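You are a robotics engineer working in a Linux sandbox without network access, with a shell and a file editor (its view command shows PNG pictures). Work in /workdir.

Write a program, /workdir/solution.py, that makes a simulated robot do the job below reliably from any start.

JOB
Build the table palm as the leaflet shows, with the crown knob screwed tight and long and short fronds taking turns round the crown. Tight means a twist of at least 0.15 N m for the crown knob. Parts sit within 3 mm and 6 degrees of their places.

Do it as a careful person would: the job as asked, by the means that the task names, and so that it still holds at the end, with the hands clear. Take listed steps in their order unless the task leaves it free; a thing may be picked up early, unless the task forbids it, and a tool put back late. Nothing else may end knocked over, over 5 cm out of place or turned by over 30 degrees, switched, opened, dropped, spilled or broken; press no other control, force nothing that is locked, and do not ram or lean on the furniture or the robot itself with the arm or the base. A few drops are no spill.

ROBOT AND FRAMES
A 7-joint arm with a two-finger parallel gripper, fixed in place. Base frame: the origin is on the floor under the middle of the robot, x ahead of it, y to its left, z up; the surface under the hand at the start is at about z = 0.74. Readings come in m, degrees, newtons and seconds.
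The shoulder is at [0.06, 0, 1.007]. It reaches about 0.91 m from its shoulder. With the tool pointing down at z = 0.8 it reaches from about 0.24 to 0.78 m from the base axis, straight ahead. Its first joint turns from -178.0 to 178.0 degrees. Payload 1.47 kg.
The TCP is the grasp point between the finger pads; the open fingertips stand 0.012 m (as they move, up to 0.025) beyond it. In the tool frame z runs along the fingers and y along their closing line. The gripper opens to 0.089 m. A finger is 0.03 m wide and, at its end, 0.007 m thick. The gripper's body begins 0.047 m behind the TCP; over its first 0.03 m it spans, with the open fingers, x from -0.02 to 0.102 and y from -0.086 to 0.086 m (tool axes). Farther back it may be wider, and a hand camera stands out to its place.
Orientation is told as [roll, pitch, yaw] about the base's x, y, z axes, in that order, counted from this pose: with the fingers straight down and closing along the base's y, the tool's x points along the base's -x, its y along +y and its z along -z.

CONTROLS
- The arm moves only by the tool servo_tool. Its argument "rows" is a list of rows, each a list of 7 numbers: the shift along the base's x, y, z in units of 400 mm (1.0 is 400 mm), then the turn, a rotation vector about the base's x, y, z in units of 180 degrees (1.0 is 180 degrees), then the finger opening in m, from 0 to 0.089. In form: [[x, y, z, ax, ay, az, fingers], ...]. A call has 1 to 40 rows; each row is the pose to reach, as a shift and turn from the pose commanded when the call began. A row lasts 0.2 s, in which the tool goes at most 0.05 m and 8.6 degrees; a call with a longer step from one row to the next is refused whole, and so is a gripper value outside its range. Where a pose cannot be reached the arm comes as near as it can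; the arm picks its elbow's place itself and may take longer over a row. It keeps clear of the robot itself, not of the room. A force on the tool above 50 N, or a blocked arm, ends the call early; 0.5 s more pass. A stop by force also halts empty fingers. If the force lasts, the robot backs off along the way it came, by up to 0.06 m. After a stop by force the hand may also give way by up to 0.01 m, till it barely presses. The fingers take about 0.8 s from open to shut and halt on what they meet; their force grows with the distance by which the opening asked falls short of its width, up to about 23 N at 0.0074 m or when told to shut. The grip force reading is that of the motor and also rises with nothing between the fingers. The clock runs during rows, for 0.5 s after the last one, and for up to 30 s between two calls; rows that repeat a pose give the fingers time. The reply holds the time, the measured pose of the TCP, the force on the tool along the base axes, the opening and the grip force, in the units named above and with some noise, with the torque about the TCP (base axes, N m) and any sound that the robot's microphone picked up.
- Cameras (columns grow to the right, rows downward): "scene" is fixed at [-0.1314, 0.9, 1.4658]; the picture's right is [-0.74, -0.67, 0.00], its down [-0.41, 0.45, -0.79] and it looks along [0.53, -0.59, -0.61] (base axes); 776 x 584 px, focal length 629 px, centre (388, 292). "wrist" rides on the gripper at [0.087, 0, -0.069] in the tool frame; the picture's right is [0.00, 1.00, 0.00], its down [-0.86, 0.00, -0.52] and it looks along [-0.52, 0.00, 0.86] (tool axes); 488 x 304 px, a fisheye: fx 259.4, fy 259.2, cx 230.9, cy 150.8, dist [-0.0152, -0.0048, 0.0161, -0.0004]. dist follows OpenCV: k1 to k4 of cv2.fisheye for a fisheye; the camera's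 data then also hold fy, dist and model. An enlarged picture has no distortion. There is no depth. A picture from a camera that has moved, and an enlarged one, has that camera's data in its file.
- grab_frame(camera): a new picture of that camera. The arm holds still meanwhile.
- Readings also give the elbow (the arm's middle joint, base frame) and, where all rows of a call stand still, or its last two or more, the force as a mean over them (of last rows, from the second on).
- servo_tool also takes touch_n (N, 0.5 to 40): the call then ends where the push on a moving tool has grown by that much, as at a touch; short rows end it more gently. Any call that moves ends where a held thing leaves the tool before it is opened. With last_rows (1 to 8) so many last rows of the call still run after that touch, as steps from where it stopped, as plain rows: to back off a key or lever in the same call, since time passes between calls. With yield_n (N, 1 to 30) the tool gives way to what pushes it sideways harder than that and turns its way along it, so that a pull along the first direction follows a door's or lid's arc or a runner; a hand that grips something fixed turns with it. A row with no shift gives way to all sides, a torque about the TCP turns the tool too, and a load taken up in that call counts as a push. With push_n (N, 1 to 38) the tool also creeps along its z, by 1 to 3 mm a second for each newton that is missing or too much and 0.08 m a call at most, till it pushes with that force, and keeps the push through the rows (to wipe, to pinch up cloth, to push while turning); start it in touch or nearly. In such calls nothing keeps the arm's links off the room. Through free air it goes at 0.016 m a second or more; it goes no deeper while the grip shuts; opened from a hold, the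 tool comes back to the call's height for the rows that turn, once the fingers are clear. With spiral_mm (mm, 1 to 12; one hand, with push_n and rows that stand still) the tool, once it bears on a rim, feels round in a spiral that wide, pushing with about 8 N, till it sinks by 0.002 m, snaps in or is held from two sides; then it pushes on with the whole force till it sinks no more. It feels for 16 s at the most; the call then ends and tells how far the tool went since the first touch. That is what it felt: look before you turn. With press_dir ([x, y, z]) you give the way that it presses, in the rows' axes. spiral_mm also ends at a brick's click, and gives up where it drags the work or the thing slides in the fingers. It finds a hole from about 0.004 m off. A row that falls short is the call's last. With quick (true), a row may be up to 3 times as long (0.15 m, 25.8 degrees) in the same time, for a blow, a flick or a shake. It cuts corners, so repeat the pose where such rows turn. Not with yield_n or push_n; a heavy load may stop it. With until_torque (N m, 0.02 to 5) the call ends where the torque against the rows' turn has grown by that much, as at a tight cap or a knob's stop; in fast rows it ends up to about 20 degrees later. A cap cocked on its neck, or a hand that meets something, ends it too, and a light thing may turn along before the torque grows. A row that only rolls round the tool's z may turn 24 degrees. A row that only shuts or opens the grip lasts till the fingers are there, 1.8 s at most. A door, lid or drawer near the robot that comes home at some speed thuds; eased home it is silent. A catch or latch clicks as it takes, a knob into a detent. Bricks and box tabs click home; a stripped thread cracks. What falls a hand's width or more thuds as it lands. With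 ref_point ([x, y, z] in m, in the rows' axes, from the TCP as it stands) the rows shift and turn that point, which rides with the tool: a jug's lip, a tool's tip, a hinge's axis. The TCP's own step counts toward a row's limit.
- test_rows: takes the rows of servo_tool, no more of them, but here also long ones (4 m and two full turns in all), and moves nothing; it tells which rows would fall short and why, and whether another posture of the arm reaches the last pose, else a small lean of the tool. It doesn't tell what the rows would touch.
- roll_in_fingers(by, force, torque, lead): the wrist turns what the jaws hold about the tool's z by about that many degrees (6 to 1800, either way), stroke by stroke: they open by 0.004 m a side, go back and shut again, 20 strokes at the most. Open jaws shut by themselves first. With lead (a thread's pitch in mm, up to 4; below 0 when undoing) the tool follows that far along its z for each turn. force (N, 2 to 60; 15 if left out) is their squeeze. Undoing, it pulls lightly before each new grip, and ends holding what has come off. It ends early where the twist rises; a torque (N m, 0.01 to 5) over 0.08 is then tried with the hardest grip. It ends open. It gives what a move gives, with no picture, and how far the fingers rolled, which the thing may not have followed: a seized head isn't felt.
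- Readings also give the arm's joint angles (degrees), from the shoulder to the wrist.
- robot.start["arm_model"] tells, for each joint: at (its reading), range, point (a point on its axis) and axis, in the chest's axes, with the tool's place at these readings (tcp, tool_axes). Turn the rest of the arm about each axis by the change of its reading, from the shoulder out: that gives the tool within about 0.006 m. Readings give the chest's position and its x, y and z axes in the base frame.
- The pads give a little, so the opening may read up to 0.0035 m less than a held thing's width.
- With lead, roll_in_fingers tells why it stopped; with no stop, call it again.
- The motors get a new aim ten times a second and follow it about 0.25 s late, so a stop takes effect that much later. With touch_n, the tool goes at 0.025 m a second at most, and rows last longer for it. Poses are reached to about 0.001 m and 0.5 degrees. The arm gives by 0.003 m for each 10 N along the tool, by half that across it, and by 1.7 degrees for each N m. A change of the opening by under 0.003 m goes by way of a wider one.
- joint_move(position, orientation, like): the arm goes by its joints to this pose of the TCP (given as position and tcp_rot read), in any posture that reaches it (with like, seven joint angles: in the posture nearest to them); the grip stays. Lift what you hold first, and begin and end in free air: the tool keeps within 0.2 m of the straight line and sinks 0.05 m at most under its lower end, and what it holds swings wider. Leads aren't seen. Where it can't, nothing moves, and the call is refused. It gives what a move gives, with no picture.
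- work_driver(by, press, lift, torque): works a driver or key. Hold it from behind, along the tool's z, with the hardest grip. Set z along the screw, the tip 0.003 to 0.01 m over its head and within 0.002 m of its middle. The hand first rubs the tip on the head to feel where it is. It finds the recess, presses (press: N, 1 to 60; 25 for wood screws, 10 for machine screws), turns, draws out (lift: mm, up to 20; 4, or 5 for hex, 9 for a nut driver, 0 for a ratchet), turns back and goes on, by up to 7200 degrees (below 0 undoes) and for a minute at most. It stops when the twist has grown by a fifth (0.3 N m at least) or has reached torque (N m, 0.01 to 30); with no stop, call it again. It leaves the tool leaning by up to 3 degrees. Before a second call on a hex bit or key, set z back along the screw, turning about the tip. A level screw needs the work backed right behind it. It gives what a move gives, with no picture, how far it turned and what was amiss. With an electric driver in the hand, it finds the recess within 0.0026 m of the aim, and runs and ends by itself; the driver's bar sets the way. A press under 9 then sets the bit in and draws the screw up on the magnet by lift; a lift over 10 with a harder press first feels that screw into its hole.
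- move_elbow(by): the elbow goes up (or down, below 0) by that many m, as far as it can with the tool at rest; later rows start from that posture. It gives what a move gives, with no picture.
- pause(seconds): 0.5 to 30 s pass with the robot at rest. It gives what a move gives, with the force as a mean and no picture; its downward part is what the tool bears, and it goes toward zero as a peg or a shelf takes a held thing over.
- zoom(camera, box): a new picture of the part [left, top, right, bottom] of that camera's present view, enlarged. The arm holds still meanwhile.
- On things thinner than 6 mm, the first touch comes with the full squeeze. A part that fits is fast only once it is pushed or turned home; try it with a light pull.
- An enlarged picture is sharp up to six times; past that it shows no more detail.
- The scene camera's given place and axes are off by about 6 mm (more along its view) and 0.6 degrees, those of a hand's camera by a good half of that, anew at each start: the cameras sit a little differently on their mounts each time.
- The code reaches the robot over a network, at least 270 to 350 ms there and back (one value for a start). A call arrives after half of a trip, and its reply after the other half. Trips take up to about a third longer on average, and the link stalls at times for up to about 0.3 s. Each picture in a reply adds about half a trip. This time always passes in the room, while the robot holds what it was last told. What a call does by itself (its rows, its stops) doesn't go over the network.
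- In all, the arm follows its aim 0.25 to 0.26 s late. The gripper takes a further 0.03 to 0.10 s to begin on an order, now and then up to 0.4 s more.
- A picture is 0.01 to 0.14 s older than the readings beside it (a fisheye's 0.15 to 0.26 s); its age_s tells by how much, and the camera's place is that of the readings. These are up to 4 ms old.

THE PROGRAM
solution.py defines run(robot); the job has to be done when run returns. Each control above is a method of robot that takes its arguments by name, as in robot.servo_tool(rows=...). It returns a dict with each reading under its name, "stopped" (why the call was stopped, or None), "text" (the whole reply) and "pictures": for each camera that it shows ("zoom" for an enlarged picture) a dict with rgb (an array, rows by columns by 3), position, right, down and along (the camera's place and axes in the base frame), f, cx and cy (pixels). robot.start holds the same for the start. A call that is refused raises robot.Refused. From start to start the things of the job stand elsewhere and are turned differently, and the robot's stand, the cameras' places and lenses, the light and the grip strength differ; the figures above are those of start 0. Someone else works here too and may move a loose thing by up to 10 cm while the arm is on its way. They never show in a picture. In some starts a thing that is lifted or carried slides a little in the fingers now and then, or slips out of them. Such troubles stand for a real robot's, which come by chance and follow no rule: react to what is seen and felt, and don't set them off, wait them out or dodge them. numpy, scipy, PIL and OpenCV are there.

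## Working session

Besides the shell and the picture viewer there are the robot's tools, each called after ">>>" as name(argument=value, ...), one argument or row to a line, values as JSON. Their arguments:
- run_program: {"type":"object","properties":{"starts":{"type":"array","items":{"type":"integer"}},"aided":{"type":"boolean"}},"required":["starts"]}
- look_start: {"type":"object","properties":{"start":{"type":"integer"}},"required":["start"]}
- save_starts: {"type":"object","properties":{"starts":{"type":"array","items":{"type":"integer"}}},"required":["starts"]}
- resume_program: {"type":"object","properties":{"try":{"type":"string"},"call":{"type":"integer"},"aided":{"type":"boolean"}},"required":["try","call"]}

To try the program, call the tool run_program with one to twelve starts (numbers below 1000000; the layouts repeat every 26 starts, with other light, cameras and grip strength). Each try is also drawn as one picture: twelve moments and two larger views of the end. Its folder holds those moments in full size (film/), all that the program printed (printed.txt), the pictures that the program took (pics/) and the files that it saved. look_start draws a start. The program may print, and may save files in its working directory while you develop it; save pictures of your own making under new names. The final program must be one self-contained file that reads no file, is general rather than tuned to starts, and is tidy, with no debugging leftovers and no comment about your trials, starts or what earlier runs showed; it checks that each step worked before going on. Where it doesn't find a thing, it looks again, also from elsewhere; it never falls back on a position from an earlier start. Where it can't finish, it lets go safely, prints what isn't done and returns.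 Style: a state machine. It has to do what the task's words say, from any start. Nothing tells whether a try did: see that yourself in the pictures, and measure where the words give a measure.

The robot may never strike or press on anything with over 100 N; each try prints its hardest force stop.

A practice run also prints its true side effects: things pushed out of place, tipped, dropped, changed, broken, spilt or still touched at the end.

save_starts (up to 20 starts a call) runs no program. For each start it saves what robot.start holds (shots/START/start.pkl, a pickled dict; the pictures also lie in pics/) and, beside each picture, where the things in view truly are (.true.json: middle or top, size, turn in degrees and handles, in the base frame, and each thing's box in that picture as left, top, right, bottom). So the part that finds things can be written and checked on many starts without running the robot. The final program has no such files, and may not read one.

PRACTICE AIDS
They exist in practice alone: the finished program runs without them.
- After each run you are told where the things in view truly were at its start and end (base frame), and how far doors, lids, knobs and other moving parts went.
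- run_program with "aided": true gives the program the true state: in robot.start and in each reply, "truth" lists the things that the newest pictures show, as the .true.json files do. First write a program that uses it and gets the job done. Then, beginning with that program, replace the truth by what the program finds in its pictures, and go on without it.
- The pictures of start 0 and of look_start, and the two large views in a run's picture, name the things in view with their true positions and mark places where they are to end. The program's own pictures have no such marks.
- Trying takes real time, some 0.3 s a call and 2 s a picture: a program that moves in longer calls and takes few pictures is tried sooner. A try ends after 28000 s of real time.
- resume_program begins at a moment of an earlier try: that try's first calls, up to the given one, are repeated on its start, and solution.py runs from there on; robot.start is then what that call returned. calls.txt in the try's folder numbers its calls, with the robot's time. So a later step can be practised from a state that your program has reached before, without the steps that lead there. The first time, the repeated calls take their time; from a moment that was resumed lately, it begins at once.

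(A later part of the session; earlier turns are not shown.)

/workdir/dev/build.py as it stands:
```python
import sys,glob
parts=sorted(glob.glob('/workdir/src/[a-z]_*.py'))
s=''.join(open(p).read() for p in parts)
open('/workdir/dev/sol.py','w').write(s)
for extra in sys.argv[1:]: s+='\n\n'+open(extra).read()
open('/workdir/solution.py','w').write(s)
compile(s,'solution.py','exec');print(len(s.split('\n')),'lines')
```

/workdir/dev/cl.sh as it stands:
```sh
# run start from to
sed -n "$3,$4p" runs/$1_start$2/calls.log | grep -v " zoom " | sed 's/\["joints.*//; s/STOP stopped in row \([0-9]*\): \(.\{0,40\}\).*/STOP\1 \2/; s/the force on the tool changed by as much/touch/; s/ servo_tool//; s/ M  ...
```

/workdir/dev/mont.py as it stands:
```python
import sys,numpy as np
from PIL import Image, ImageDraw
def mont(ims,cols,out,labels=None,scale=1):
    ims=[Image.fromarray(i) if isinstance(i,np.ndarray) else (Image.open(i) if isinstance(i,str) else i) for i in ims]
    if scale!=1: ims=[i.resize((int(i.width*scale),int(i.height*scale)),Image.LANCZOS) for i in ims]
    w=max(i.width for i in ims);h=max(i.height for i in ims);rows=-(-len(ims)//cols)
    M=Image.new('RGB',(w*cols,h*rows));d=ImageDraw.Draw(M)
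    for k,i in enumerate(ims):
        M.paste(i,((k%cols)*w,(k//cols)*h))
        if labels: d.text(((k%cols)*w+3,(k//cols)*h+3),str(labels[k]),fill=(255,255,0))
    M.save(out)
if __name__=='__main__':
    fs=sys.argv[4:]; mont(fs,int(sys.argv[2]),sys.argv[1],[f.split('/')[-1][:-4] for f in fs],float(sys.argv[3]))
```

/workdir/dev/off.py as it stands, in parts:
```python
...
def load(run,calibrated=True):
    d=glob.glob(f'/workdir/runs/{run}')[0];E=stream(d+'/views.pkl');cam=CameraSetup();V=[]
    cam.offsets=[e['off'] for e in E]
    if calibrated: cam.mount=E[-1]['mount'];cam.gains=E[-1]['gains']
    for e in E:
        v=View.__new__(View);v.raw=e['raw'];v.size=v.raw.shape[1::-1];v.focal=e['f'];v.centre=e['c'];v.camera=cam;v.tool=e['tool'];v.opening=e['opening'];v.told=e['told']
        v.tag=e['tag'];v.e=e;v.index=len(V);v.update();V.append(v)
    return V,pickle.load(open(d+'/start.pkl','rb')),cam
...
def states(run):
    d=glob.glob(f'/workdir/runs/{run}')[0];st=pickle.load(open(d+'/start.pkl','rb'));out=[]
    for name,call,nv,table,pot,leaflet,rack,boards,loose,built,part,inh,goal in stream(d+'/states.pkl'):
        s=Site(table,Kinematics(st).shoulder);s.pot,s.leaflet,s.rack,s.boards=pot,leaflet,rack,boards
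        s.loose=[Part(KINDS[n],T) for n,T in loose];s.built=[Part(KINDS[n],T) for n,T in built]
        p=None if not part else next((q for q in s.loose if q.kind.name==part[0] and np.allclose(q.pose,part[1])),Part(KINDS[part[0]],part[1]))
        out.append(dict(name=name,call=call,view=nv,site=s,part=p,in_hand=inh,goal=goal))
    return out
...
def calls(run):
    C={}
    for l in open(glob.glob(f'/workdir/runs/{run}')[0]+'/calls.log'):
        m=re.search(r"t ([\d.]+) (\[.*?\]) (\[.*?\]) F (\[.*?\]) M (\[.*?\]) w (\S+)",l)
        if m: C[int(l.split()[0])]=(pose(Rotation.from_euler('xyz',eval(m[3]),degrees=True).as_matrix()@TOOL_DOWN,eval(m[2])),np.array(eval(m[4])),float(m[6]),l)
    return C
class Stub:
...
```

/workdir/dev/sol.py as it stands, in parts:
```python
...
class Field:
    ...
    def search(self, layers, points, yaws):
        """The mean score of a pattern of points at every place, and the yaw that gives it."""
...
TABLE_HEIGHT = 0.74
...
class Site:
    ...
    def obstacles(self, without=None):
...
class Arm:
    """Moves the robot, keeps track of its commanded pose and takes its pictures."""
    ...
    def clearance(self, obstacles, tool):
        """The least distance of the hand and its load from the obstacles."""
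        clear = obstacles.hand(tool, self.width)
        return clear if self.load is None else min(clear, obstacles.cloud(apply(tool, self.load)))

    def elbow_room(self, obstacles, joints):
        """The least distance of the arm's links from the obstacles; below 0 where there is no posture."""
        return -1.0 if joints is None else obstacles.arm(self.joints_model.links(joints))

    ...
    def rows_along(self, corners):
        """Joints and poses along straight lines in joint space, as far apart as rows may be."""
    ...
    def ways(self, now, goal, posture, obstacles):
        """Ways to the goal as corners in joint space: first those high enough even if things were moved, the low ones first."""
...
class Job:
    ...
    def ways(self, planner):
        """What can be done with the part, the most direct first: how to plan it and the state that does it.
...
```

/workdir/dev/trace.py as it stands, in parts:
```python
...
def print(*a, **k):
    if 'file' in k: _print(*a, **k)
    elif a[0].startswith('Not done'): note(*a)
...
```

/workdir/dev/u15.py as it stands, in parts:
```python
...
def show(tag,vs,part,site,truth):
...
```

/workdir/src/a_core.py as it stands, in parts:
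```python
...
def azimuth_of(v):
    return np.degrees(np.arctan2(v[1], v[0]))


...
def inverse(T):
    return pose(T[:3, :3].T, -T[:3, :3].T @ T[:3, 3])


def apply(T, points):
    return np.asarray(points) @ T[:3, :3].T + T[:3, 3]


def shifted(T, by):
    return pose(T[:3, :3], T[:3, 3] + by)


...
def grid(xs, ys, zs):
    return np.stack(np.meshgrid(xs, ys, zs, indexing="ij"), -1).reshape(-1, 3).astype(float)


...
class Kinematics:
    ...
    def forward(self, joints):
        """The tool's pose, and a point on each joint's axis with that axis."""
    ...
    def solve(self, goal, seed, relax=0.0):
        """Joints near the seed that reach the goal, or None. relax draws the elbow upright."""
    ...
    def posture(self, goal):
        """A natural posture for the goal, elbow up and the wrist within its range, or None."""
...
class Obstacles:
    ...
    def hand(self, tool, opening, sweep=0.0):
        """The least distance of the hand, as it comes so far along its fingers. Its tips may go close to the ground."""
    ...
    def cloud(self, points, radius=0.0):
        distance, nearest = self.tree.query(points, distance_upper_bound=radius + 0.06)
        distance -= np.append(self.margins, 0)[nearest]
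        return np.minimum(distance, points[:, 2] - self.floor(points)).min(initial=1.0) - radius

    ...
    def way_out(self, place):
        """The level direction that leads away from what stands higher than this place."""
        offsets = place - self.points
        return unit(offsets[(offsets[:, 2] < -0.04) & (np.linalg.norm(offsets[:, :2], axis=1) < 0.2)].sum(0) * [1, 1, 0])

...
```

```bash
cd /workdir; export OMP_NUM_THREADS=1; python dev/build.py; cat > /tmp/s1.py <<'E'
import sys;sys.path.insert(0,'/workdir/dev')
from off import *
import os
seen=set()
for d in sorted(glob.glob('/workdir/runs/026_*'))+sorted(glob.glob('/workdir/runs/025_*'))+sorted(glob.glob('/workdir/runs/019_*')):
    r=os.path.basename(d);n=int(r.split('start')[1])
    st=pickle.load(open(d+'/start.pkl','rb'));c=st['pictures']['scene'];p=np.array(c['position']);a=np.array(c['along'])
    aim=p+a*(0.74-p[2])/a[2]
    S=states(r);s=[s for s in S if s['name']=='choose'][0]['site']
    f=lambda T:'-' if T is None else '%.2f %.2f %4.0f'%(*T[:2,3],azimuth_of(T[:3,0]))
    print('%3d L%2d'%(n,n%26),np.round(st['position'],2),st['tcp_rot'],'cam',p.round(2),'%4.0f'%azimuth_of(a),'aim',aim[:2].round(2),'|',' | '.join(f(T) for T,_ in s.boards),'| leaf',f(s.leaflet))
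E
python /tmp/s1.py; sed -n '/^class Field/,$p' src/c_fit.py
```

```text
2589 lines
 13 L13 [ 0.45 -0.16  1.05] [0.0, 0.0, 0.0] cam [0.03 0.69 1.76]  -43 aim [0.47 0.27] | 0.41 -0.06   -1 | 0.40 0.46   -1 | leaf 0.64 0.54    0
 14 L14 [0.16 0.37 1.09] [0.0, 0.0, 0.0] cam [-0.46  0.42  1.41]   -1 aim [0.47 0.4 ] | 0.62 0.12   44 | 0.59 0.14  -46 | leaf 0.32 0.69   52
 15 L15 [0.46 0.27 1.02] [0.0, 0.0, 0.0] cam [0.11 1.09 1.87]  -63 aim [0.53 0.25] | 0.46 -0.12    0 | 0.44 0.41    0 | leaf 0.69 0.49   -8
 16 L16 [0.43 0.31 1.03] [0.0, 0.0, 0.0] cam [ 0.28 -0.62  1.65]   75 aim [0.46 0.05] | 0.45 -0.17    0 | 0.43 0.36    0 | leaf 0.68 0.42   10
 17 L17 [0.27 0.33 1.08] [0.0, 0.0, 0.0] cam [-0.31  0.86  1.59]  -29 aim [0.35 0.51] | 0.51 0.20   45 | 0.54 0.17  -45 | leaf 0.29 0.75   36
 18 L18 [ 0.42 -0.13  1.07] [0.0, -0.1, 0.1] cam [0.27 1.02 1.49]  -65 aim [0.65 0.2 ] | 0.56 -0.12    0 | 0.53 0.41    0 | leaf 0.74 0.49  -10
 19 L19 [ 0.36 -0.29  1.01] [0.0, 0.0, 0.0] cam [0.06 0.73 1.64]  -51 aim [0.55 0.13] | 0.42 -0.18   -3 | 0.37 0.35   -3 | leaf 0.61 0.43   -8
 20 L20 [0.24 0.42 1.01] [0.0, 0.0, 0.0] cam [ 0.07 -0.61  1.51]   63 aim [0.47 0.17] | 0.41 -0.07    0 | 0.38 0.47   -0 | leaf 0.62 0.54    4
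 21 L21 [0.24 0.34 1.07] [0.0, 0.0, 0.0] cam [-0.44  0.53  1.67]   -8 aim [0.34 0.42] | 0.48 0.24   45 | 0.51 0.21  -45 | leaf 0.24 0.75   48
 22 L22 [0.41 0.22 1.08] [0.0, 0.0, 0.0] cam [ 0.17 -0.58  1.65]   60 aim [0.53 0.04] | 0.45 -0.12   -0 | 0.43 0.41    1 | leaf 0.69 0.48   10
130 L 0 [0.25 0.34 1.03] [0.0, -0.1, 0.0] cam [-0.17  0.91  1.97]  -47 aim [0.5 0.2] | 0.41 -0.08   -2 | 0.38 0.46    0 | leaf 0.64 0.51   10
131 L 1 [0.39 0.07 1.06] [0.0, 0.0, 0.0] cam [0.23 0.82 1.61]  -60 aim [0.61 0.16] | 0.50 -0.13    1 | 0.48 0.40    2 | leaf 0.69 0.47    0
132 L 2 [0.4  0.23 1.04] [0.0, 0.0, 0.0] cam [ 0.08 -0.78  1.45]   63 aim [0.52 0.07] | 0.42 -0.19    0 | 0.38 0.35    2 | leaf 0.63 0.43    4
133 L 3 [0.28 0.26 1.03] [0.0, 0.0, 0.0] cam [0.24 0.83 1.66]  -57 aim [0.62 0.25] | 0.50 -0.08    5 | 0.48 0.46    0 | leaf 0.69 0.51    2
135 L 5 [ 0.46 -0.11  1.01] [0.0, 0.0, 0.0] cam [-0.2   1.03  1.79]  -54 aim [0.49 0.1 ] | 0.42 -0.21    7 | 0.37 0.36    0 | leaf 0.60 0.43    4
137 L 7 [0.42 0.23 1.08] [0.0, 0.0, 0.0] cam [0.   0.61 1.77]  -42 aim [0.44 0.22] | 0.40 -0.17    0 | 0.37 0.36    0 | leaf 0.63 0.45    0
138 L 8 [0.34 0.13 1.04] [0.0, 0.0, 0.0] cam [0.15 1.03 1.58]  -64 aim [0.54 0.25] | 0.41 -0.02    0 | 0.38 0.51    0 | leaf 0.62 0.62   -4
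139 L 9 [ 0.46 -0.04  1.01] [0.0, 0.0, 0.0] cam [-0.05  0.72  1.66]  -39 aim [0.58 0.23] | 0.51 -0.08   -4 | 0.47 0.46    0 | leaf 0.70 0.53   -2
140 L10 [ 0.41 -0.29  1.07] [0.0, 0.0, 0.0] cam [-0.01  0.84  1.49]  -49 aim [0.6  0.14] | 0.46 -0.12   -0 | 0.43 0.41    0 | leaf 0.63 0.46    0
141 L11 [ 0.49 -0.21  0.99] [0.0, 0.0, 0.0] cam [0.05 0.64 1.79]  -48 aim [0.47 0.17] | 0.44 -0.18    0 | 0.38 0.36    4 | leaf 0.62 0.44   -6
 78 L 0 [0.45 0.12 1.01] [0.0, 0.0, 0.0] cam [-0.15  0.7   1.66]  -38 aim [0.49 0.21] | 0.41 -0.08   -2 | 0.38 0.46    0 | leaf 0.65 0.51   10
 79 L 1 [0.44 0.31 1.05] [0.0, 0.0, 0.0] cam [-0.25  0.88  1.77]  -41 aim [0.59 0.16] | 0.50 -0.13    1 | 0.48 0.40    2 | leaf 0.69 0.48    0
 80 L 2 [0.38 0.08 1.08] [0.0, 0.0, 0.0] cam [-0.15  0.73  1.56]  -42 aim [0.51 0.13] | 0.42 -0.19    0 | 0.38 0.35    2 | leaf 0.63 0.43    4
 81 L 3 [ 0.38 -0.06  1.1 ] [0.0, 0.0, 0.0] cam [0.08 0.88 1.55]  -53 aim [0.58 0.22] | 0.50 -0.08    5 | 0.47 0.46    0 | leaf 0.69 0.52    2
 82 L 4 [0.42 0.2  1.05] [0.0, 0.0, 0.0] cam [-0.03  0.61  1.59]  -46 aim [0.49 0.07] | 0.40 -0.22    0 | 0.39 0.30    3 | leaf 0.60 0.42    2
 83 L 5 [ 0.37 -0.33  1.08] [0.0, 0.0, 0.0] cam [-0.06  0.8   1.56]  -51 aim [0.48 0.13] | 0.42 -0.21    7 | 0.38 0.36    0 | leaf 0.60 0.42    4
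 84 L 6 [0.39 0.13 1.08] [0.0, 0.0, 0.0] cam [0.1  0.73 1.72]  -42 aim [0.58 0.3 ] | 0.47 -0.03    2 | 0.42 0.51    0 | leaf 0.66 0.58   -2
class Field:
    """A level grid over part of the table, onto which the pictures are laid."""

    def __init__(self, low, high, step):
        self.low, self.step = np.array(low[:2], float), step
        self.size = np.ceil((np.array(high[:2]) - self.low) / step).astype(int) + 1

    def lay(self, views, evidence, z, least=1.0):
        """The mean, at the height z, of what the views that see a place say about it."""
        total, weight = np.zeros((2, *self.size[::-1]), np.float32)
        for view in views:
            seen = view.plan(view.free, (*self.low, z), self.step, self.size)
            total += seen * view.plan(evidence(view), (*self.low, z), self.step, self.size)
            weight += seen
        return total / np.maximum(weight, least)

    def gather(self, layers, points):
        """For every place the sum of the layers, each read at its point's offset from there."""
        total = np.zeros(self.size[::-1], np.float32)
        (w, h), offsets = self.size, np.round(np.asarray(points)[:, :2] / self.step).astype(int)
        for layer, (i, j) in zip(layers, offsets):
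            if abs(i) < w and abs(j) < h:
                total[max(0, -j):h - max(0, j), max(0, -i):w - max(0, i)] += \
                    layer[max(0, j):h + min(0, j), max(0, i):w + min(0, i)]
        return total

    def search(self, layers, points, yaws):
        """The mean score of a pattern of points at every place, and the yaw that gives it."""
        best = np.full(self.size[::-1], -np.inf, np.float32)
        turned = np.zeros(self.size[::-1], np.float32)
        for yaw in yaws:
            score = self.gather(layers, points @ spin(yaw * Z).T)
            turned[score > best] = yaw
            np.maximum(best, score, out=best)
        return best / len(points), turned

    def peaks(self, score, turned, z, apart, least):
        """The local best scores with their poses, the best first."""
        size = 2 * int(apart / self.step) + 1
        rows, columns = np.nonzero((score >= cv2.dilate(score, np.ones((size, size), np.uint8))) & (score > least))
        found = []
        for j, i in sorted(zip(rows, columns), key=lambda cell: -score[cell]):
            T = pose(spin((0 if turned is None else turned[j, i]) * Z), [*(self.low + self.step * np.array([i, j])), z])
            if all(gap(T, other)[0] > apart for _, other in found):
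                found.append((float(score[j, i]), T))
        return found


SLIDE = np.eye(6)[[0, 1]]
SHIFT = np.eye(6)[[0, 1, 2]]
FLAT = np.eye(6)[[0, 1, 5]]
ANYHOW = np.eye(6)


def nudged(T, change, about):
    """The pose after a shift (mm) and a turn (degrees) about a point of the thing, both in base axes."""
    turn, pivot = spin(change[3:]), apply(T, about)
    return pose(turn @ T[:3, :3], pivot + turn @ (T[:3, 3] - pivot) + change[:3] / 1000)


def loop(points):
    """A closed curve as points with their tangents."""
    return np.hstack([points, unit(np.roll(points, -1, 0) - np.roll(points, 1, 0))])


def rectangle(length, width, z=0.0, count=6):
    corners = np.array([[1, 1, 0], [-1, 1, 0], [-1, -1, 0], [1, -1, 0]]) * [length / 2, width / 2, 0] + z * Z
    return np.array([[*(a + share * (b - a)), *unit(b - a)] for a, b in zip(corners, np.roll(corners, -1, 0))
                     for share in np.linspace(0.15, 0.85, count)])


def contrast(view):
    return view.cached("contrast", lambda: np.log(view.rgb + 12))


def open_to(view, covers, grow=1):
    """1 where neither the hand nor one of these bodies is in the way."""
    return view.free * ~view.draw(covers, grow) if len(covers) else view.free


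def across(view, curves, T):
    """Where the points of curves lie in the picture, and the directions across the curves there."""
    points = apply(T, curves[:, :3])
    pixels = view.project(points)
    return pixels, unit(view.project(points + 0.001 * curves[:, 3:] @ T[:3, :3].T) - pixels)[:, ::-1] * [1, -1]


def fit_edges(views, curves, T, freedom, reaches, image=contrast, stiffness=0.01, covers=()):
    """Moves a thing till its curves lie on edges. Returns its pose and the share of points with an edge.

    The curves may be a function of view and pose. reaches tells, round by round, how far to each side an edge is sought;
    covers are bodies in the way.
    """
    curves_in = curves if callable(curves) else lambda *_, fixed=curves: fixed
    start, change, about = T, np.zeros(len(freedom)), curves_in(views[0], T)[:, :3].mean(0)
    masks = [open_to(view, covers, 2) for view in views]
    support = 0.0
    for reach in reaches:
        matches, in_sight = [], 0
        for view, mask in zip(views, masks):
            curves = curves_in(view, T)
            pixels, normals = across(view, curves, T)
            scale = view.focal / np.linalg.norm(T[:3, 3] - view.eye)
            half = max(reach * scale, 2.0)
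            offsets = np.linspace(-half, half, 2 * int(half * 1.5) + 1)
            spots = pixels[:, None] + offsets[:, None] * normals[:, None]
            step = normals[:, None] * max(0.8, 0.00015 * scale)
            rise = view.sample(image(view), spots + step) - view.sample(image(view), spots - step)
            strength = np.linalg.norm(rise.reshape(*spots.shape[:2], -1), axis=2)
            peak = (strength * np.exp(-0.5 * (offsets / half) ** 2))[:, 1:-1].argmax(1) + 1
            a, b, c = (strength[np.arange(len(peak)), peak + k] for k in (-1, 0, 1))
            fine = np.clip((a - c) / np.minimum(2 * (a + c - 2 * b), -1e-6), -1, 1)
            seen = view.sample(mask, spots).min(1) > 0.99
            good = seen & (b > 0.035) & (b >= np.maximum(a, c))
            found = pixels + (offsets[peak] + fine * (offsets[1] - offsets[0]))[:, None] * normals
            matches.append((view, curves[good, :3], found[good], normals[good] * 1000 / scale, np.minimum(b[good] / 0.15, 1)))
            in_sight += seen.sum()
        if sum(len(match[1]) for match in matches) < 12:
            return T, 0.0

        def misses(x):
            moved = nudged(start, x @ freedom, about)
            return np.concatenate([((view.project(apply(moved, points)) - found) * normals).sum(1)
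                                   for view, points, found, normals, _ in matches])

        trust = np.concatenate([match[4] for match in matches])
        for _ in range(4):
            miss = misses(change)
            J = np.column_stack([(misses(change + 0.01 * e) - miss) / 0.01 for e in np.eye(len(freedom))])
            weight = trust / (1 + (miss / (250 * reach)) ** 2)
            change = change - np.linalg.solve(J.T @ (J * weight[:, None]) + stiffness * np.eye(len(freedom)),
                                              J.T @ (weight * miss) + stiffness * change)
        T = nudged(start, change @ freedom, about)
        support = (np.abs(misses(change)) < 500 * reach).sum() / max(in_sight, 0.3 * len(curves))
    return T, support


class Shape:
    """A thing as convex pieces, in its own frame."""

    def __init__(self, pieces):
        self.pieces = pieces
        self.points = np.vstack(pieces)
        ends = np.cumsum([0] + [len(piece) for piece in pieces])
        self.spans = [slice(a, b) for a, b in zip(ends, ends[1:])]
        self.middle = (self.points.min(0) + self.points.max(0)) / 2
        self.reach = np.linalg.norm(self.points - self.middle, axis=1).max()

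    def bodies(self, T):
        points = apply(T, self.points)
        return [points[span] for span in self.spans]


class Window:
    """The part of a view round a thing, in cells of a given size, with what is seen of the thing there."""

    def __init__(self, view, shape, T, cell, image, open_to_view):
        self.view, self.shape = view, shape
        self.scale = min(np.linalg.norm(apply(T, shape.middle) - view.eye) / view.focal / cell, 1.0)
        pixels = view.project(apply(T, shape.points)).clip(0, view.size)
        self.corner = pixels.min(0) - 6 / self.scale
        self.size = tuple((np.ptp(pixels, axis=0) * self.scale).astype(int) + 13)
        self.seen, self.care = self.cut(image), self.cut(open_to_view) > 0.8

    def cut(self, image):
        warp = np.column_stack([np.eye(2), -self.corner]) * self.scale
        return cv2.warpAffine(cv2.GaussianBlur(image, (0, 0), 0.3 / self.scale), warp, self.size)

    def render(self, T):
        canvas = np.zeros((4 * self.size[1], 4 * self.size[0]), np.uint8)
        cells = (self.view.project(apply(T, self.shape.points)) - self.corner) * self.scale
        points = (64 * cells + 24).clip(-1e5, 1e5).round().astype(np.int32)
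        for span in self.shape.spans:
            cv2.fillConvexPoly(canvas, cv2.convexHull(points[span]), 255, cv2.LINE_8, 4)
        return cv2.resize(canvas, self.size, interpolation=cv2.INTER_AREA) / np.float32(255)

    def watch(self, T):
        """Limits the comparison to the thing's outline at this pose and a band round it."""
        self.band = self.care & (cv2.dilate(self.render(T), np.ones((7, 7), np.uint8)) > 0.1)

    def misses(self, T):
        return cv2.GaussianBlur((self.render(T) - self.seen) * self.band, (0, 0), 0.8)[self.band]


def fit_outline(views, shape, T, freedom, cells, image, covers=(), stiffness=0.02, about=None):
    """Moves a thing till its outline matches an image of each view, in ever finer cells.

    Returns its pose, the overlap (0 to 1) of outline and image, and how many whole views of it there are.
    """
    about = shape.middle if about is None else about
    lever = np.linalg.norm(np.ptp(shape.points, axis=0)) / 3
    masks = [np.float32(view.lit * ~view.draw(covers, 1)) for view in views]
    start, change, windows = T, np.zeros(len(freedom)), []
    for cell in cells:
        steps = 0.4 * cell * np.abs(freedom) @ np.repeat([1000, np.degrees(1 / lever)], 3)
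        windows = [Window(view, shape, T, cell, image(view), mask) for view, mask in zip(views, masks)]

        def misses(x):
            moved = nudged(start, x @ freedom, about)
            return np.concatenate([window.misses(moved) for window in windows])

        for _ in range(5):
            for window in windows:
                window.watch(T)
            if sum(window.band.sum() for window in windows) < 20:
                return T, 0.0, 0.0
            miss = misses(change)
            J = np.column_stack([(misses(change + step) - misses(change - step)) / 2 for step in np.diag(steps)]) / steps
            weight = 1 / (1 + (miss / 0.5) ** 2)
            step = -np.linalg.solve(J.T @ (J * weight[:, None]) + np.diag(stiffness + 0.02 / steps ** 2),
                                    J.T @ (weight * miss) + stiffness * change)
            size = np.abs(step / steps).max()
            change = change + step * min(1.3, 6 / max(size, 1e-9))
            T = nudged(start, change @ freedom, about)
            if size < 0.2:
                break
    common = either = sights = 0.0
    for window in windows:
        window.watch(T)
        drawn = window.render(T)
        common += np.minimum(drawn, window.seen)[window.band].sum()
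        either += np.maximum(drawn, window.seen)[window.band].sum()
        sights += drawn[window.band].sum() / max(drawn.sum(), 1)
    return T, common / max(either, 1), sightsTraceback (most recent call last):
  File "/tmp/s1.py", line 9, in <module>
    S=states(r);s=[s for s in S if s['name']=='choose'][0]['site']
                  ~~~~~~~~~~~~~~~~~~~~~~~~~~~~~~~~~~~~~^^^
IndexError: list index out of range
```

```bash
cd /workdir; sed -n '/^class Plan\b/,$p;/^class Plan:/,$p' src/g_plan.py | uniq | head -230
```

```text
class Plan:
    """How to pick a part up, how it turns as the fingers shut, and the pose to bring it to."""

    def __init__(self, hold, opening, twist, goal, cost):
        self.hold, self.opening, self.twist, self.goal, self.cost = hold, opening, twist, goal, cost

class Planner:
    """Finds the holds that leave the hand most room, both where a part lies and where it is to go."""
    APPROACH, DROP = 0.055, 0.007

    def __init__(self, arm, site, part, failed=(), twist=np.eye(4), holds=None):
        self.arm, self.site, self.part, self.holds = arm, site, part, holds
        self.twist, self.lying = twist, part.pose @ twist
        self.failed = [tool for tool in failed if gap(tool, part.pose)[0] < 0.1]
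        self.obstacles = site.obstacles(without=part)

    def effort(self, *tools):
        """The cost of the arm's postures for these tool poses."""
        model, cost = self.arm.joints_model, 0.0
        for tool in tools:
            joints = model.posture(tool)
            room = self.arm.elbow_room(self.obstacles, joints)
            if room < 0.005:
                return np.inf
            cost = max(cost, 12 * model.strain(joints) ** 2 + abs(joints[6]) / 120 + abs(joints[2]) / 15 + tightness(room / 4))
        return cost

    def effort_to_pick(self, hold):
        tool = self.lying @ hold.grasp
        lifted = shifted(tool, self.APPROACH * Z)
        return self.effort(tool, backed(tool, self.APPROACH), lifted) + tightness(self.obstacles.hand(lifted, hold.width))

    def picks(self):
        """The holds that the hand has room for where the part lies, with cost and opening, the cheapest first."""
        around, picks = self.obstacles.within(self.part.middle, 0.3), []
        for hold in self.holds or self.usual_holds():
            tool = self.lying @ hold.grasp
            if tool[2, 2] > -0.3 or (self.holds and abs(tool[2, 1]) > 0.55):
                continue
            cost = hold.cost + 20 * abs(tool[2, 1]) * bool(self.holds) + 10 * sum(gap(tool, other)[0] < 0.015 and gap(tool, other)[1] < 25 for other in self.failed)
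            wide = tightness(around.hand(tool, hold.width + 0.016, self.APPROACH))
            narrow = np.inf if wide < 3 else 3 + tightness(around.hand(tool, hold.width + 0.009, self.APPROACH))
            if min(wide, narrow) < np.inf:
                picks.append((cost + min(wide, narrow), hold.width + (0.016 if wide <= narrow else 0.009), hold))
        return sorted(picks, key=lambda pick: pick[0])

    def usual_holds(self):
        kind = self.part.kind
        if isinstance(kind, Frond):
            return flank_holds(kind) if abs(self.lying[2, 1]) < 0.7 else edge_holds(kind)
        return upright_holds(kind)

    def best(self, goals, picks=None, limit=np.inf, steepest=72, onward=lambda hold, goal: []):
        """The cheapest plan that brings the part to one of the goals, or None. onward gives the tool's poses from there on."""
        def crowding(around, tools):
            cost = 0.0
            for tool, spare in itertools.product(tools, (RELEASE, 0)):
                if cost < np.inf:
                    cost = max(cost, tightness(around.hand(tool, hold.width + spare, self.APPROACH)))
            return cost

        surroundings = [self.obstacles.within(goal[:3, 3], 0.28) for goal in goals]
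        best, tried, downs = None, 0, np.reshape([-goal[2, :3] for goal in goals], (-1, 3))
        for cost, opening, hold in self.picks if picks is None else picks:
            if cost >= limit or tried > 400:
                break
            ends = [(crowding(surroundings[k], [goals[k] @ hold.plain]), goals[k], surroundings[k])
                    for k in np.flatnonzero(downs @ hold.plain[:3, 2] > np.cos(np.radians(steepest)))]
            ends = sorted((end for end in ends if cost + end[0] < limit), key=lambda end: end[0])
            if not ends:
                continue
            cost += self.effort_to_pick(hold) if self.arm.load is None else 0
            tried += 1
            for extra, goal, around in ends:
                if cost + extra < limit - 1:
                    end, later = goal @ hold.plain, onward(hold, goal)
                    total = cost + max(extra, crowding(around, later)) + self.effort(end, shifted(end, 0.05 * Z), *later)
                    tried += 1
                    if total < limit:
                        best, limit = Plan(hold, opening, self.twist, end @ inverse(hold.grasp), total), total
        return best

    def can_pick(self):
        return any(cost + self.effort_to_pick(hold) < 28 for cost, _, hold in self.picks[:25])

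    def on_rod(self, height):
        return [pose(spin(yaw * Z), [*self.site.pot[:2, 3], height]) for yaw in range(0, 360, 30)]

    def to_thread(self):
        return self.best(self.on_rod(self.site.pot[2, 3] + Site.ROD_LENGTH))

    def to_screw(self):
        straight = [pick for pick in self.picks if pick[2].grasp[2, 2] < -0.999]
        return self.best(self.on_rod(self.site.pot[2, 3] + Site.ROD_LENGTH), straight)

    def to_plant(self):
        return self.best(self.site.free_slots(self.part.kind), limit=55,
                         onward=lambda hold, goal: [shifted(goal @ hold.grasp, 0.03 * Z)])

    def to_park(self):
        """Into an empty holder, from where the frond can be taken in another hold."""
        taken = [self.site.holder_of(part) for part in self.site.loose]
        goals = [parked(holder, yaw) for holder in self.site.holders() for yaw in (0, 180)
                 if not any(other is not None and gap(other, holder)[0] < 0.01 for other in taken)
                 and not (self.part.cornered and self.site.from_palm(holder[:3, 3]) < 0.1)]
        blade = self.part.kind.blade_cloud
        return self.best([goal for goal in goals if self.obstacles.cloud(apply(goal, blade)) > 0.006])

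    def free_places(self, radius, count):
        """The places on the table, in easy reach, that have most room round them."""
        shoulder = self.site.shoulder * [1, 1, 0]
        places = np.array([shoulder + r * heading(azimuth) for r in np.arange(0.3, 0.65, 0.02) for azimuth in range(-60, 71, 2)])
        places[:, 2] = self.site.floor(places)
        level = np.array([np.ptp(self.site.floor(place + circle(radius, count=16))) == 0 for place in places])
        standing = self.obstacles.points[self.obstacles.points[:, 2] > self.site.table + BOARD_HEIGHT + 0.002]
        room = np.minimum(cKDTree(standing[:, :2]).query(places[:, :2])[0], 1.5 * self.site.inside(places))
        if isinstance(self.part.kind, Frond):
            room = np.minimum(room, self.site.from_palm(places))
        score = np.minimum(room, radius + 0.07) - 0.04 * ~level - 0.03 * np.linalg.norm(places - self.part.middle, axis=1)
        chosen = []
        for place in places[np.argsort(-score)]:
            if len(chosen) < count and all(np.linalg.norm(place - other) > 0.06 for other in chosen):
                chosen.append(place)
        return chosen

    def may_lie(self, T):
        """Whether the part would lie there on one level, well on the table and clear of all else."""
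        points = apply(T, self.part.kind.cloud)
        return (np.ptp(self.site.floor(points)) == 0 and self.site.inside(points).min() > 0.01
                and self.obstacles.cloud(points + 0.025 * Z) > 0.015)

    def to_turn_over(self):
        """Onto the tip of its blade at a free place, best leaning a little to the side of its belly."""
        kind = self.part.kind
        tips = [(place + 0.06 * heading(yaw), yaw) for place in self.free_places(0.07, 4) for yaw in range(0, 360, 30)]
        tips = [tip for tip in tips if self.may_lie(on_tip(kind, *tip, kind.belly_pitch))][:24]
        x, _, z = kind.tip - (kind.heel + kind.neck) / 2
        for lean, limit in ((-14, 18), (-4, 24), (6, 35), (16, np.inf)):
            goals = [on_tip(kind, *tip, 90 + np.degrees(np.arctan2(z, x)) + lean) for tip in tips]
            plan = self.best(goals, self.picks[:150], limit, 88, lambda hold, goal: laying_down(kind, hold, goal, (0.5, 1)))
            if plan is not None:
                return plan
        return None

    def to_stand(self, picks=None):
        """A round part to a free place, so nearly upright that it settles so; else onto its side, as a first step."""
        kind, places = self.part.kind, self.free_places(0.04, 3)
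        most = 15 if kind.width < 1.5 * kind.height else 30
        steps = [((0,), 18, 62), ((15, -15), 22, 62), ((0, most, -most), np.inf, 72)]
        if self.part.tilt > 150 or not self.part.moved:
            steps += [((kind.tilts[1], -kind.tilts[1]), limit, steepest) for limit, steepest in ((22, 62), (np.inf, 72))]
        for tilts, limit, steepest in steps:
            goals = [kind.resting(tilt, azimuth_of(place - self.site.shoulder) + turn, place + self.DROP * Z)
                     for place, tilt, turn in itertools.product(places, tilts, range(0, 360, 45))]
            plan = self.best(goals, picks, limit, steepest)
            if plan is not None:
                return plan
        return None

    def to_move(self, picks=None):
        """To a free place, a frond with its tab towards the robot: best as it lies, or on its belly if it stood."""
        kind = self.part.kind
        if isinstance(kind, Round):
            return self.to_stand(picks)
        places = self.free_places(kind.reach, 4)
        best = spin(kind.belly_pitch * Y) if self.lying[2, 2] > 0.9 else self.lying[:3, :3]
        for lying, drop in [(best, 0)] + [(rest[:3, :3], self.DROP) for rest in kind.rests[:-1] if picks]:
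            goals = []
            for place, turn in itertools.product(places, range(-60, 61, 30)):
                goal = pose(spin((azimuth_of(place - self.site.shoulder) + turn - azimuth_of(lying[:, 0])) * Z) @ lying)
                lowest = apply(goal, kind.points)[:, 2].min()
                goals.append(shifted(goal, place - apply(goal, kind.middle) * [1, 1, 0] + (drop - lowest) * Z))
            plan = self.best([goal for goal in goals if self.may_lie(goal)], picks)
            if plan is not None:
                return plan
        return None

    def way_up(self, tool, width):
        """The level shift after which the part is lifted without catching under anything."""
        def cost(aside):
            path = np.vstack([np.linspace(0, aside, 8), aside + np.linspace(0, 0.06 * Z, 15)]) + 0.004 * Z
            near = self.obstacles.tree.query(np.vstack([cloud + shift for shift in path]), distance_upper_bound=0.004)[0]
            return np.isfinite(near).sum() + 200 * np.linalg.norm(aside)

        cloud = self.part.cloud
        asides = [distance * heading(azimuth) for distance in (0.015, 0.03, 0.05) for azimuth in range(0, 360, 30)]
        return min([np.zeros(3)] + [aside for aside in asides if all(
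            self.obstacles.hand(shifted(tool, share * aside + 0.004 * Z), width, self.APPROACH) > 0.002 for share in (0.5, 1))], key=cost)
```

```bash
cd /workdir; export OMP_NUM_THREADS=1; bash dev/cl.sh 026 22 974 992 200; cat > /tmp/r22.py <<'E'
import sys;sys.path.insert(0,'/workdir/dev')
from off import *
run='026_start22';st=pickle.load(open(f'/workdir/runs/{run}/start.pkl','rb'));S=states(run);C=calls(run)
s=[s for s in S if s['name']=='set_down' and s['call']==987][0];site=s['site']
a=Arm(Stub(st));T,F,w,l=C[987];a.tool=T.copy();a.aim=T.copy();a.width=w;a.joints=np.array(eval(re.search(r"J (\[.*?\])",l)[1]),float)
a.load=apply(s['in_hand'],s['part'].kind.cloud);ob=site.obstacles();m=a.joints_model
goal=shifted(s['goal'],0.04*Z)@inverse(s['in_hand']);post=m.posture(goal);now=m.solve(a.aim,a.joints)
print('now',now,ob.hand(a.aim,w),ob.cloud(apply(a.aim,a.load)),a.elbow_room(ob,now),'way_out',ob.way_out(a.aim[:3,3]))
print('goal',post,a.clearance(ob,goal),a.elbow_room(ob,post))
for corners in a.ways(now,goal,post,ob):
    path=a.rows_along(corners)
    c=np.array([[ob.hand(T,w),ob.cloud(apply(T,a.load)),a.elbow_room(ob,j)] for j,T in path])
    print([m.forward(j)[0][:3,3].round(2) for j in corners[1:4]],c.min(0).round(3),c.argmin(0),len(path))
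E
python /tmp/r22.py
```

```text
975 pick {7} t 1828.4 [0.2968,0.1021,0.8301] [26.5,3.9,-158.7] F [0.0,0.0,0.5] w 0.0281 0.0 J [54,-24,-13,165,-41,52,52]  
976 pick joint_move {'position': [0.2968,0.1021,0.8301],'orientation': [26.499999999999993,3.900000000000012,-158.7],'like': [34.75617138171377,-23.562395057859785,7.035811416092112,166.2608864790646,
977 pick {2} t 1831.1 [0.2948,0.0904,0.8248] [26.0,-0.1,-154.4] F [-0.7,0.1,0.1] w 0.0281 0.0 J [35,-24,4,167,-33,48,38]  
978 pick {1} t 1832.2 [0.2949,0.0905,0.8248] [26.0,-0.1,-154.4] F [-0.22,0.07,-0.12] w 0.0281 0.1 J [35,-24,4,167,-33,48,38]  
980 pick {1} t 1834.1 [0.2989,0.0851,0.8093] [26.0,-0.2,-154.5] F [0.7,-0.3,-0.4] w 0.0281 0.0 J [33,-20,4,168,-36,44,40]  
981 pick {8,t4} t 1836.5 [0.3071,0.0685,0.7734] [26.0,-0.1,-154.5] F [-1.0,-0.1,0.7] w 0.0281 0.1 J [27,-11,3,168,-48,35,47]  
982 pick {2} t 1837.8 [0.3071,0.069,0.7738] [26.0,-0.1,-154.4] F [-0.1,-0.6,-0.7] w 0.0281 0.0 J [27,-11,3,168,-48,35,47]  
983 pick {2} t 1839.0 [0.3062,0.0696,0.7748] [26.0,-0.1,-154.4] F [0.3,-0.1,-0.2] w 0.0281 0.1 J [27,-11,3,168,-48,35,47]  
984 pick {2} t 1840.7 [0.3066,0.0705,0.7747] [25.8,-0.3,-154.4] F [0.08,-0.06,0.43] w 0.0129 27.6 J [27,-11,3,168,-47,35,46]  
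985 lift {1} t 1842.0 [0.3067,0.0687,0.7783] [25.7,-0.4,-154.4] F [-0.6,-0.4,-0.1] w 0.0129 27.1 J [27,-12,2,168,-46,36,45]  
986 lift {5} t 1843.8 [0.3072,0.0697,0.8032] [25.7,-0.4,-154.4] F [-0.6,0.2,-0.7] w 0.0129 27.5 J [30,-19,2,168,-40,41,38]  
987 lift {1} t 1844.9 [0.3065,0.0672,0.8275] [25.7,-0.4,-154.4] F [-0.2,0.5,-0.1] w 0.0129 27.7 J [31,-25,1,168,-35,47,34]  
988 give_up {22,t3} t 1878.8 [0.307,0.0701,0.7744] [25.7,-0.4,-154.4] F [-1.4,-0.1,0.6] w 0.0129 27.8 J [26,-11,3,168,-47,35,46] STOP15 touch
989 give_up {9,t3} t 1880.0 [0.3069,0.07,0.7744] [25.7,-0.5,-154.4] F [0.1,0.3,0.1] w 0.0129 27.2 J [26,-11,4,168,-47,35,46] STOP2 touch
990 give_up {2} t 1881.4 [0.3069,0.07,0.7744] [25.8,-0.5,-154.4] F [0.25,-0.05,-0.07] w 0.0249 0.0 J [26,-11,4,168,-47,35,46]  
991 give_up {3} t 1882.9 [0.3069,0.0708,0.7938] [25.7,-0.4,-154.4] F [-0.1,0.3,-0.2] w 0.0249 0.1 J [28,-16,3,168,-42,39,40]  
992 give_up {1} t 1884.0 [0.3081,0.0685,0.8357] [25.7,-0.3,-154.3] F [0.4,-0.3,0.1] w 0.0249 0.1 J [31,-27,2,168,-34,48,32]  
now [ 31.3059 -25.2857   1.2326 168.0984 -35.4062  46.6887  33.5446] 0.013458333909511566 0.038457975624054834 0.03103775447762118 way_out [-0.8749 -0.4844 -0.    ]
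goal [53.3861 51.3424 -0.1893 62.9354 -1.0861 91.9699 87.0227] 0.03 0.16326448959579348
[array([0.31, 0.07, 0.83]), array([0.31, 0.07, 1.08]), array([0.35, 0.22, 1.12])] [-0.006  0.001  0.026] [1 3 0] 21
[array([0.31, 0.07, 0.83]), array([0.31, 0.07, 1.13]), array([0.35, 0.22, 1.18])] [-0.008  0.001  0.024] [1 3 0] 25
[array([0.31, 0.07, 0.83]), array([0.31, 0.07, 1.2 ]), array([0.33, 0.2 , 1.23])] [-0.013  0.001  0.022] [1 3 0] 29
[array([0.31, 0.07, 0.83]), array([0.31, 0.07, 0.83]), array([0.42, 0.25, 0.88])] [-0.028  0.016 -0.022] [2 2 2] 11
[array([0.31, 0.07, 0.83]), array([0.31, 0.07, 0.83]), array([0.42, 0.25, 0.88])] [-0.028  0.016 -0.022] [2 2 2] 11
[array([0.31, 0.07, 0.83]), array([0.31, 0.07, 0.85]), array([0.42, 0.25, 0.91])] [-0.015  0.022 -0.016] [6 3 3] 13
[array([0.31, 0.07, 0.83]), array([0.31, 0.07, 0.89]), array([0.41, 0.26, 0.96])] [-0.015  0.009  0.018] [5 8 3] 15
[array([0.31, 0.07, 0.83]), array([0.31, 0.07, 0.94]), array([0.4 , 0.26, 1.02])] [-0.01   0.     0.032] [1 6 9] 17
[array([0.31, 0.07, 0.83]), array([0.31, 0.07, 1.  ]), array([0.37, 0.24, 1.06])] [-0.009  0.001  0.03 ] [1 6 0] 20
[array([0.31, 0.07, 0.83]), array([0.31, 0.07, 1.04]), array([0.37, 0.24, 1.11])] [-0.008  0.001  0.028] [1 3 0] 22
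[array([0.31, 0.07, 0.83]), array([0.31, 0.07, 1.08]), array([0.35, 0.22, 1.12])] [-0.006  0.001  0.026] [1 3 0] 21
[array([0.31, 0.07, 0.83]), array([0.31, 0.07, 1.13]), array([0.35, 0.22, 1.18])] [-0.008  0.001  0.024] [1 3 0] 25
[array([0.31, 0.07, 0.83]), array([0.31, 0.07, 1.2 ]), array([0.33, 0.2 , 1.23])] [-0.013  0.001  0.022] [1 3 0] 29
[array([0.27, 0.05, 0.83]), array([0.27, 0.05, 1.08]), array([0.33, 0.23, 1.15])] [-0.012  0.001  0.032] [2 4 1] 26
[array([0.27, 0.05, 0.83]), array([0.27, 0.05, 1.13]), array([0.31, 0.2 , 1.17])] [-0.012  0.001  0.032] [ 2  4 15] 27
[array([0.27, 0.05, 0.83]), array([0.27, 0.05, 0.83]), array([0.42, 0.27, 0.91])] [-0.014  0.029 -0.007] [6 4 4] 16
[array([0.27, 0.05, 0.83]), array([0.27, 0.05, 0.83]), array([0.42, 0.27, 0.91])] [-0.014  0.029 -0.007] [6 4 4] 16
[array([0.27, 0.05, 0.83]), array([0.27, 0.05, 0.85]), array([0.41, 0.27, 0.95])] [-0.014  0.016  0.014] [6 8 4] 18
[array([0.27, 0.05, 0.83]), array([0.27, 0.05, 0.89]), array([0.41, 0.28, 1.01])] [-0.009  0.     0.036] [4 7 7] 20
[array([0.27, 0.05, 0.83]), array([0.27, 0.05, 0.94]), array([0.36, 0.25, 1.03])] [-0.001  0.001  0.031] [ 2  7 11] 21
[array([0.27, 0.05, 0.83]), array([0.27, 0.05, 1.  ]), array([0.36, 0.25, 1.1 ])] [-0.006  0.007  0.031] [2 3 1] 25
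[array([0.27, 0.05, 0.83]), array([0.27, 0.05, 1.04]), array([0.33, 0.22, 1.11])] [-0.01   0.001  0.031] [2 4 1] 25
[array([0.27, 0.05, 0.83]), array([0.27, 0.05, 1.08]), array([0.33, 0.23, 1.15])] [-0.012  0.001  0.032] [2 4 1] 26
[array([0.27, 0.05, 0.83]), array([0.27, 0.05, 1.13]), array([0.31, 0.2 , 1.17])] [-0.012  0.001  0.032] [ 2  4 15] 27
```

View /workdir/runs/026_start22/film.png

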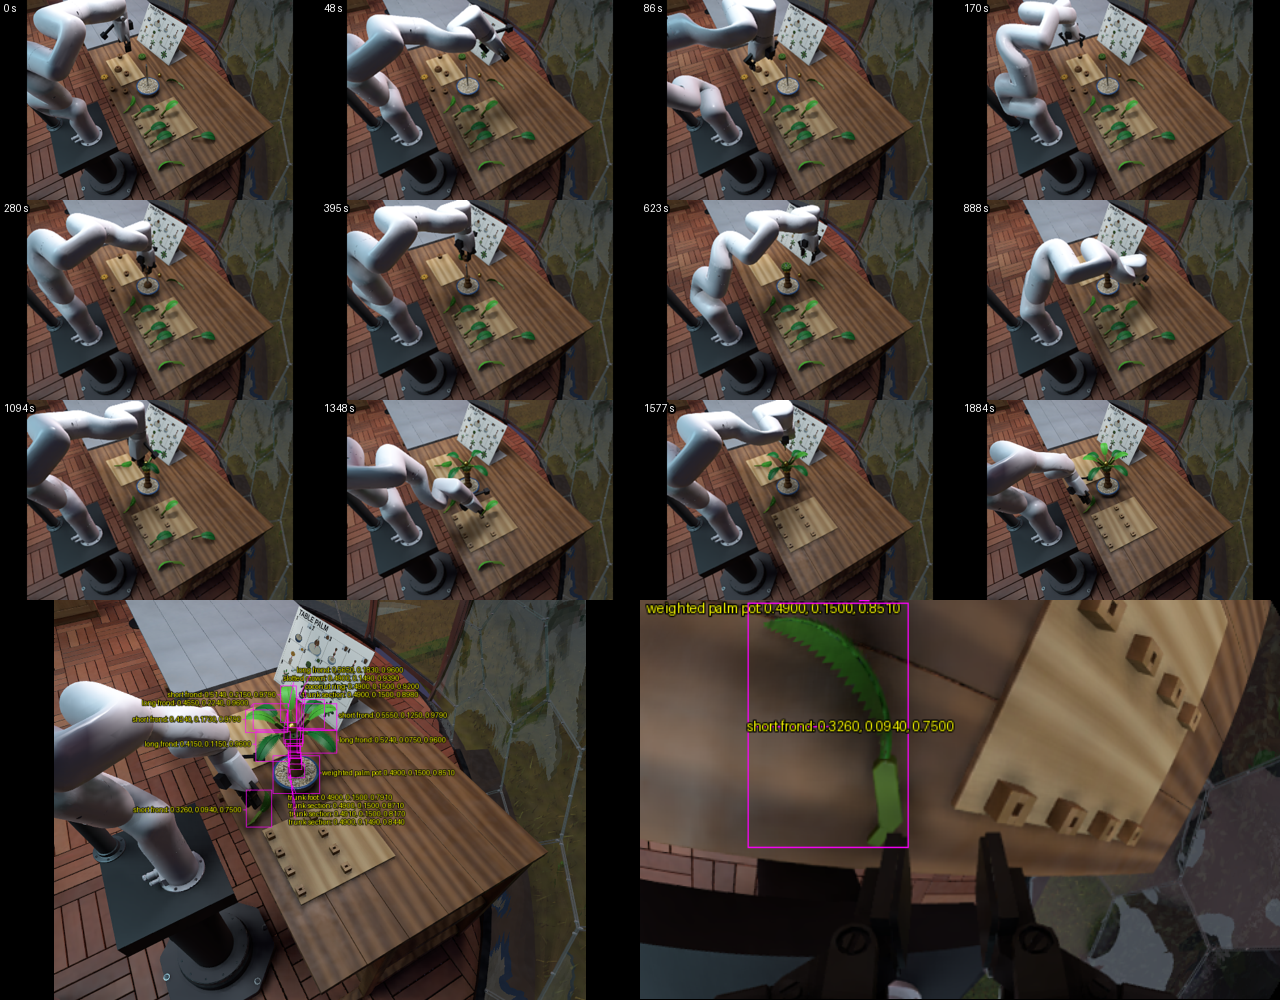

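```bash
cd /workdir; export OMP_NUM_THREADS=1; cat > /tmp/s2.py <<'E'
import sys;sys.path.insert(0,'/workdir/dev')
from off import *
import os
from scipy.ndimage import gaussian_filter1d
def facing(c,show=None):
    eye,axes=np.array(c['position']),np.array([c['right'],c['down'],c['along']])
    aim=eye+axes[2]*(TABLE_HEIGHT-eye[2])/axes[2,2]
    steps=np.arange(-0.35,0.35,0.002)
    offs=grid(steps,steps,[0]).reshape(len(steps),len(steps),3)
    rays=(aim+offs-eye)@axes.T
    px=np.float32(rays[...,:2]/rays[...,2:]*c['f']+[c['cx'],c['cy']])
    plan=cv2.remap(np.log(np.float32(c['rgb'][...,1])+12),px,None,cv2.INTER_LINEAR,borderMode=cv2.BORDER_REPLICATE)
    gx,gy=np.gradient(cv2.GaussianBlur(plan,(0,0),1.5))
    z=(gx+1j*gy)**2;z=z/(np.abs(z)+0.01**2)
    z=cv2.GaussianBlur(z.real,(0,0),6)+1j*cv2.GaussianBlur(z.imag,(0,0),6)
    w=np.abs(z)**2*(np.linalg.norm(offs,axis=2)<0.35)
    h=np.bincount((np.degrees(np.angle(z))/2).round().astype(int).ravel()%90,w.ravel(),90);h=gaussian_filter1d(h,2,mode='wrap')
    k=h.argmax();other=max(h[j] for j in range(90) if 10<abs(j-k)<80)
    if show is not None: show.append(cv2.remap(c['rgb'],px,None,cv2.INTER_LINEAR))
    return k,h[k]/other,azimuth_of(aim)
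seen={};ims=[];res=[]
for d in sorted(glob.glob('/workdir/runs/*/start.pkl'))+sorted(glob.glob('/workdir/shots/*/start.pkl')):
    m=re.search(r'(?:start|shots/)(\d+)',d)
    if not m or int(m[1]) in seen: continue
    n=int(m[1]);seen[n]=1
    st=pickle.load(open(d,'rb'));c=st['pictures']['scene']
    k,ratio,az=facing(c,ims);res.append((round(float(ratio),1),n,int(k),round(az),len(ims)-1))
print(list(c.keys()),len(res));print(sorted(res))
mont([ims[r[4]] for r in sorted(res)[:4]],4,'/tmp/a.png',[r[1] for r in sorted(res)[:4]])
E
python /tmp/s2.py; grep -n "^def grid" -A4 src/a_core.py
```

```text
['position', 'right', 'down', 'along', 'f', 'cx', 'cy', 'age_s', 'rgb'] 75
[(6.8, 11, 87, 15, 4), (6.8, 130, 87, 22, 54), (7.3, 109, 88, 18, 48), (7.4, 1, 88, 17, 2), (7.4, 26, 87, 25, 12), (7.4, 83, 88, 15, 37), (7.5, 89, 88, 8, 43), (7.6, 55, 88, 26, 27), (7.7, 5, 87, 18, 9), (7.9, 82, 89, 8, 36), (7.9, 135, 88, 11, 58), (8.0, 4, 88, 2, 8), (8.0, 20, 87, 19, 71), (8.4, 30, 87, 3, 16), (8.4, 61, 89, 18, 30), (8.4, 78, 87, 23, 32), (8.5, 3, 88, 24, 7), (8.5, 9, 87, 23, 1), (8.6, 36, 88, 21, 22), (8.6, 104, 88, 22, 44), (8.6, 106, 89, 14, 45), (8.7, 15, 87, 26, 66), (8.9, 108, 87, 7, 47), (9.1, 0, 87, 22, 0), (9.1, 31, 87, 19, 17), (9.1, 52, 87, 23, 24), (9.3, 27, 88, 15, 13), (9.3, 115, 88, 19, 53), (9.4, 86, 86, 20, 40), (9.5, 32, 87, 22, 18), (9.5, 34, 86, 22, 20), (9.8, 137, 89, 27, 59), (9.9, 37, 87, 14, 23), (9.9, 132, 88, 7, 56), (10.3, 139, 87, 21, 61), (10.4, 7, 89, 25, 74), (10.4, 12, 88, 14, 5), (10.4, 56, 87, -4, 28), (10.4, 133, 87, 22, 57), (10.5, 18, 87, 17, 69), (10.7, 8, 87, 32, 11), (10.7, 14, 43, 40, 65), (10.9, 140, 86, 13, 62), (11.1, 22, 87, 5, 73), (11.4, 79, 88, 15, 33), (11.4, 80, 89, 14, 34), (11.6, 2, 87, 5, 6), (11.6, 35, 87, 20, 21), (11.6, 53, 88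, 16, 25), (11.7, 111, 88, 7, 50), (11.7, 131, 88, 15, 55), (11.8, 16, 87, 6, 67), (11.8, 33, 89, 15, 19), (11.8, 87, 88, 22, 41), (11.8, 107, 87, 22, 46), (12.0, 28, 0, 12, 14), (12.3, 10, 88, 20, 3), (12.3, 84, 87, 27, 38), (12.4, 113, 88, 17, 51), (12.5, 29, 87, 19, 15), (12.5, 141, 87, 20, 63), (12.6, 110, 87, 24, 49), (12.7, 58, 88, 33, 29), (12.7, 62, 87, 20, 31), (12.7, 81, 88, 20, 35), (12.9, 6, 87, 24, 10), (13.0, 114, 87, 18, 52), (13.1, 19, 87, 13, 70), (13.3, 138, 87, 25, 60), (13.7, 54, 87, 14, 26), (14.0, 17, 42, 55, 68), (14.4, 85, 88, 22, 39), (14.8, 21, 43, 51, 72), (14.9, 88, 87, 18, 42), (17.0, 13, 87, 30, 64)]
114:def grid(xs, ys, zs):
115-    return np.stack(np.meshgrid(xs, ys, zs, indexing="ij"), -1).reshape(-1, 3).astype(float)
116-
117-
118-# ---------------------------------------------------------------- the arm and the hand
```

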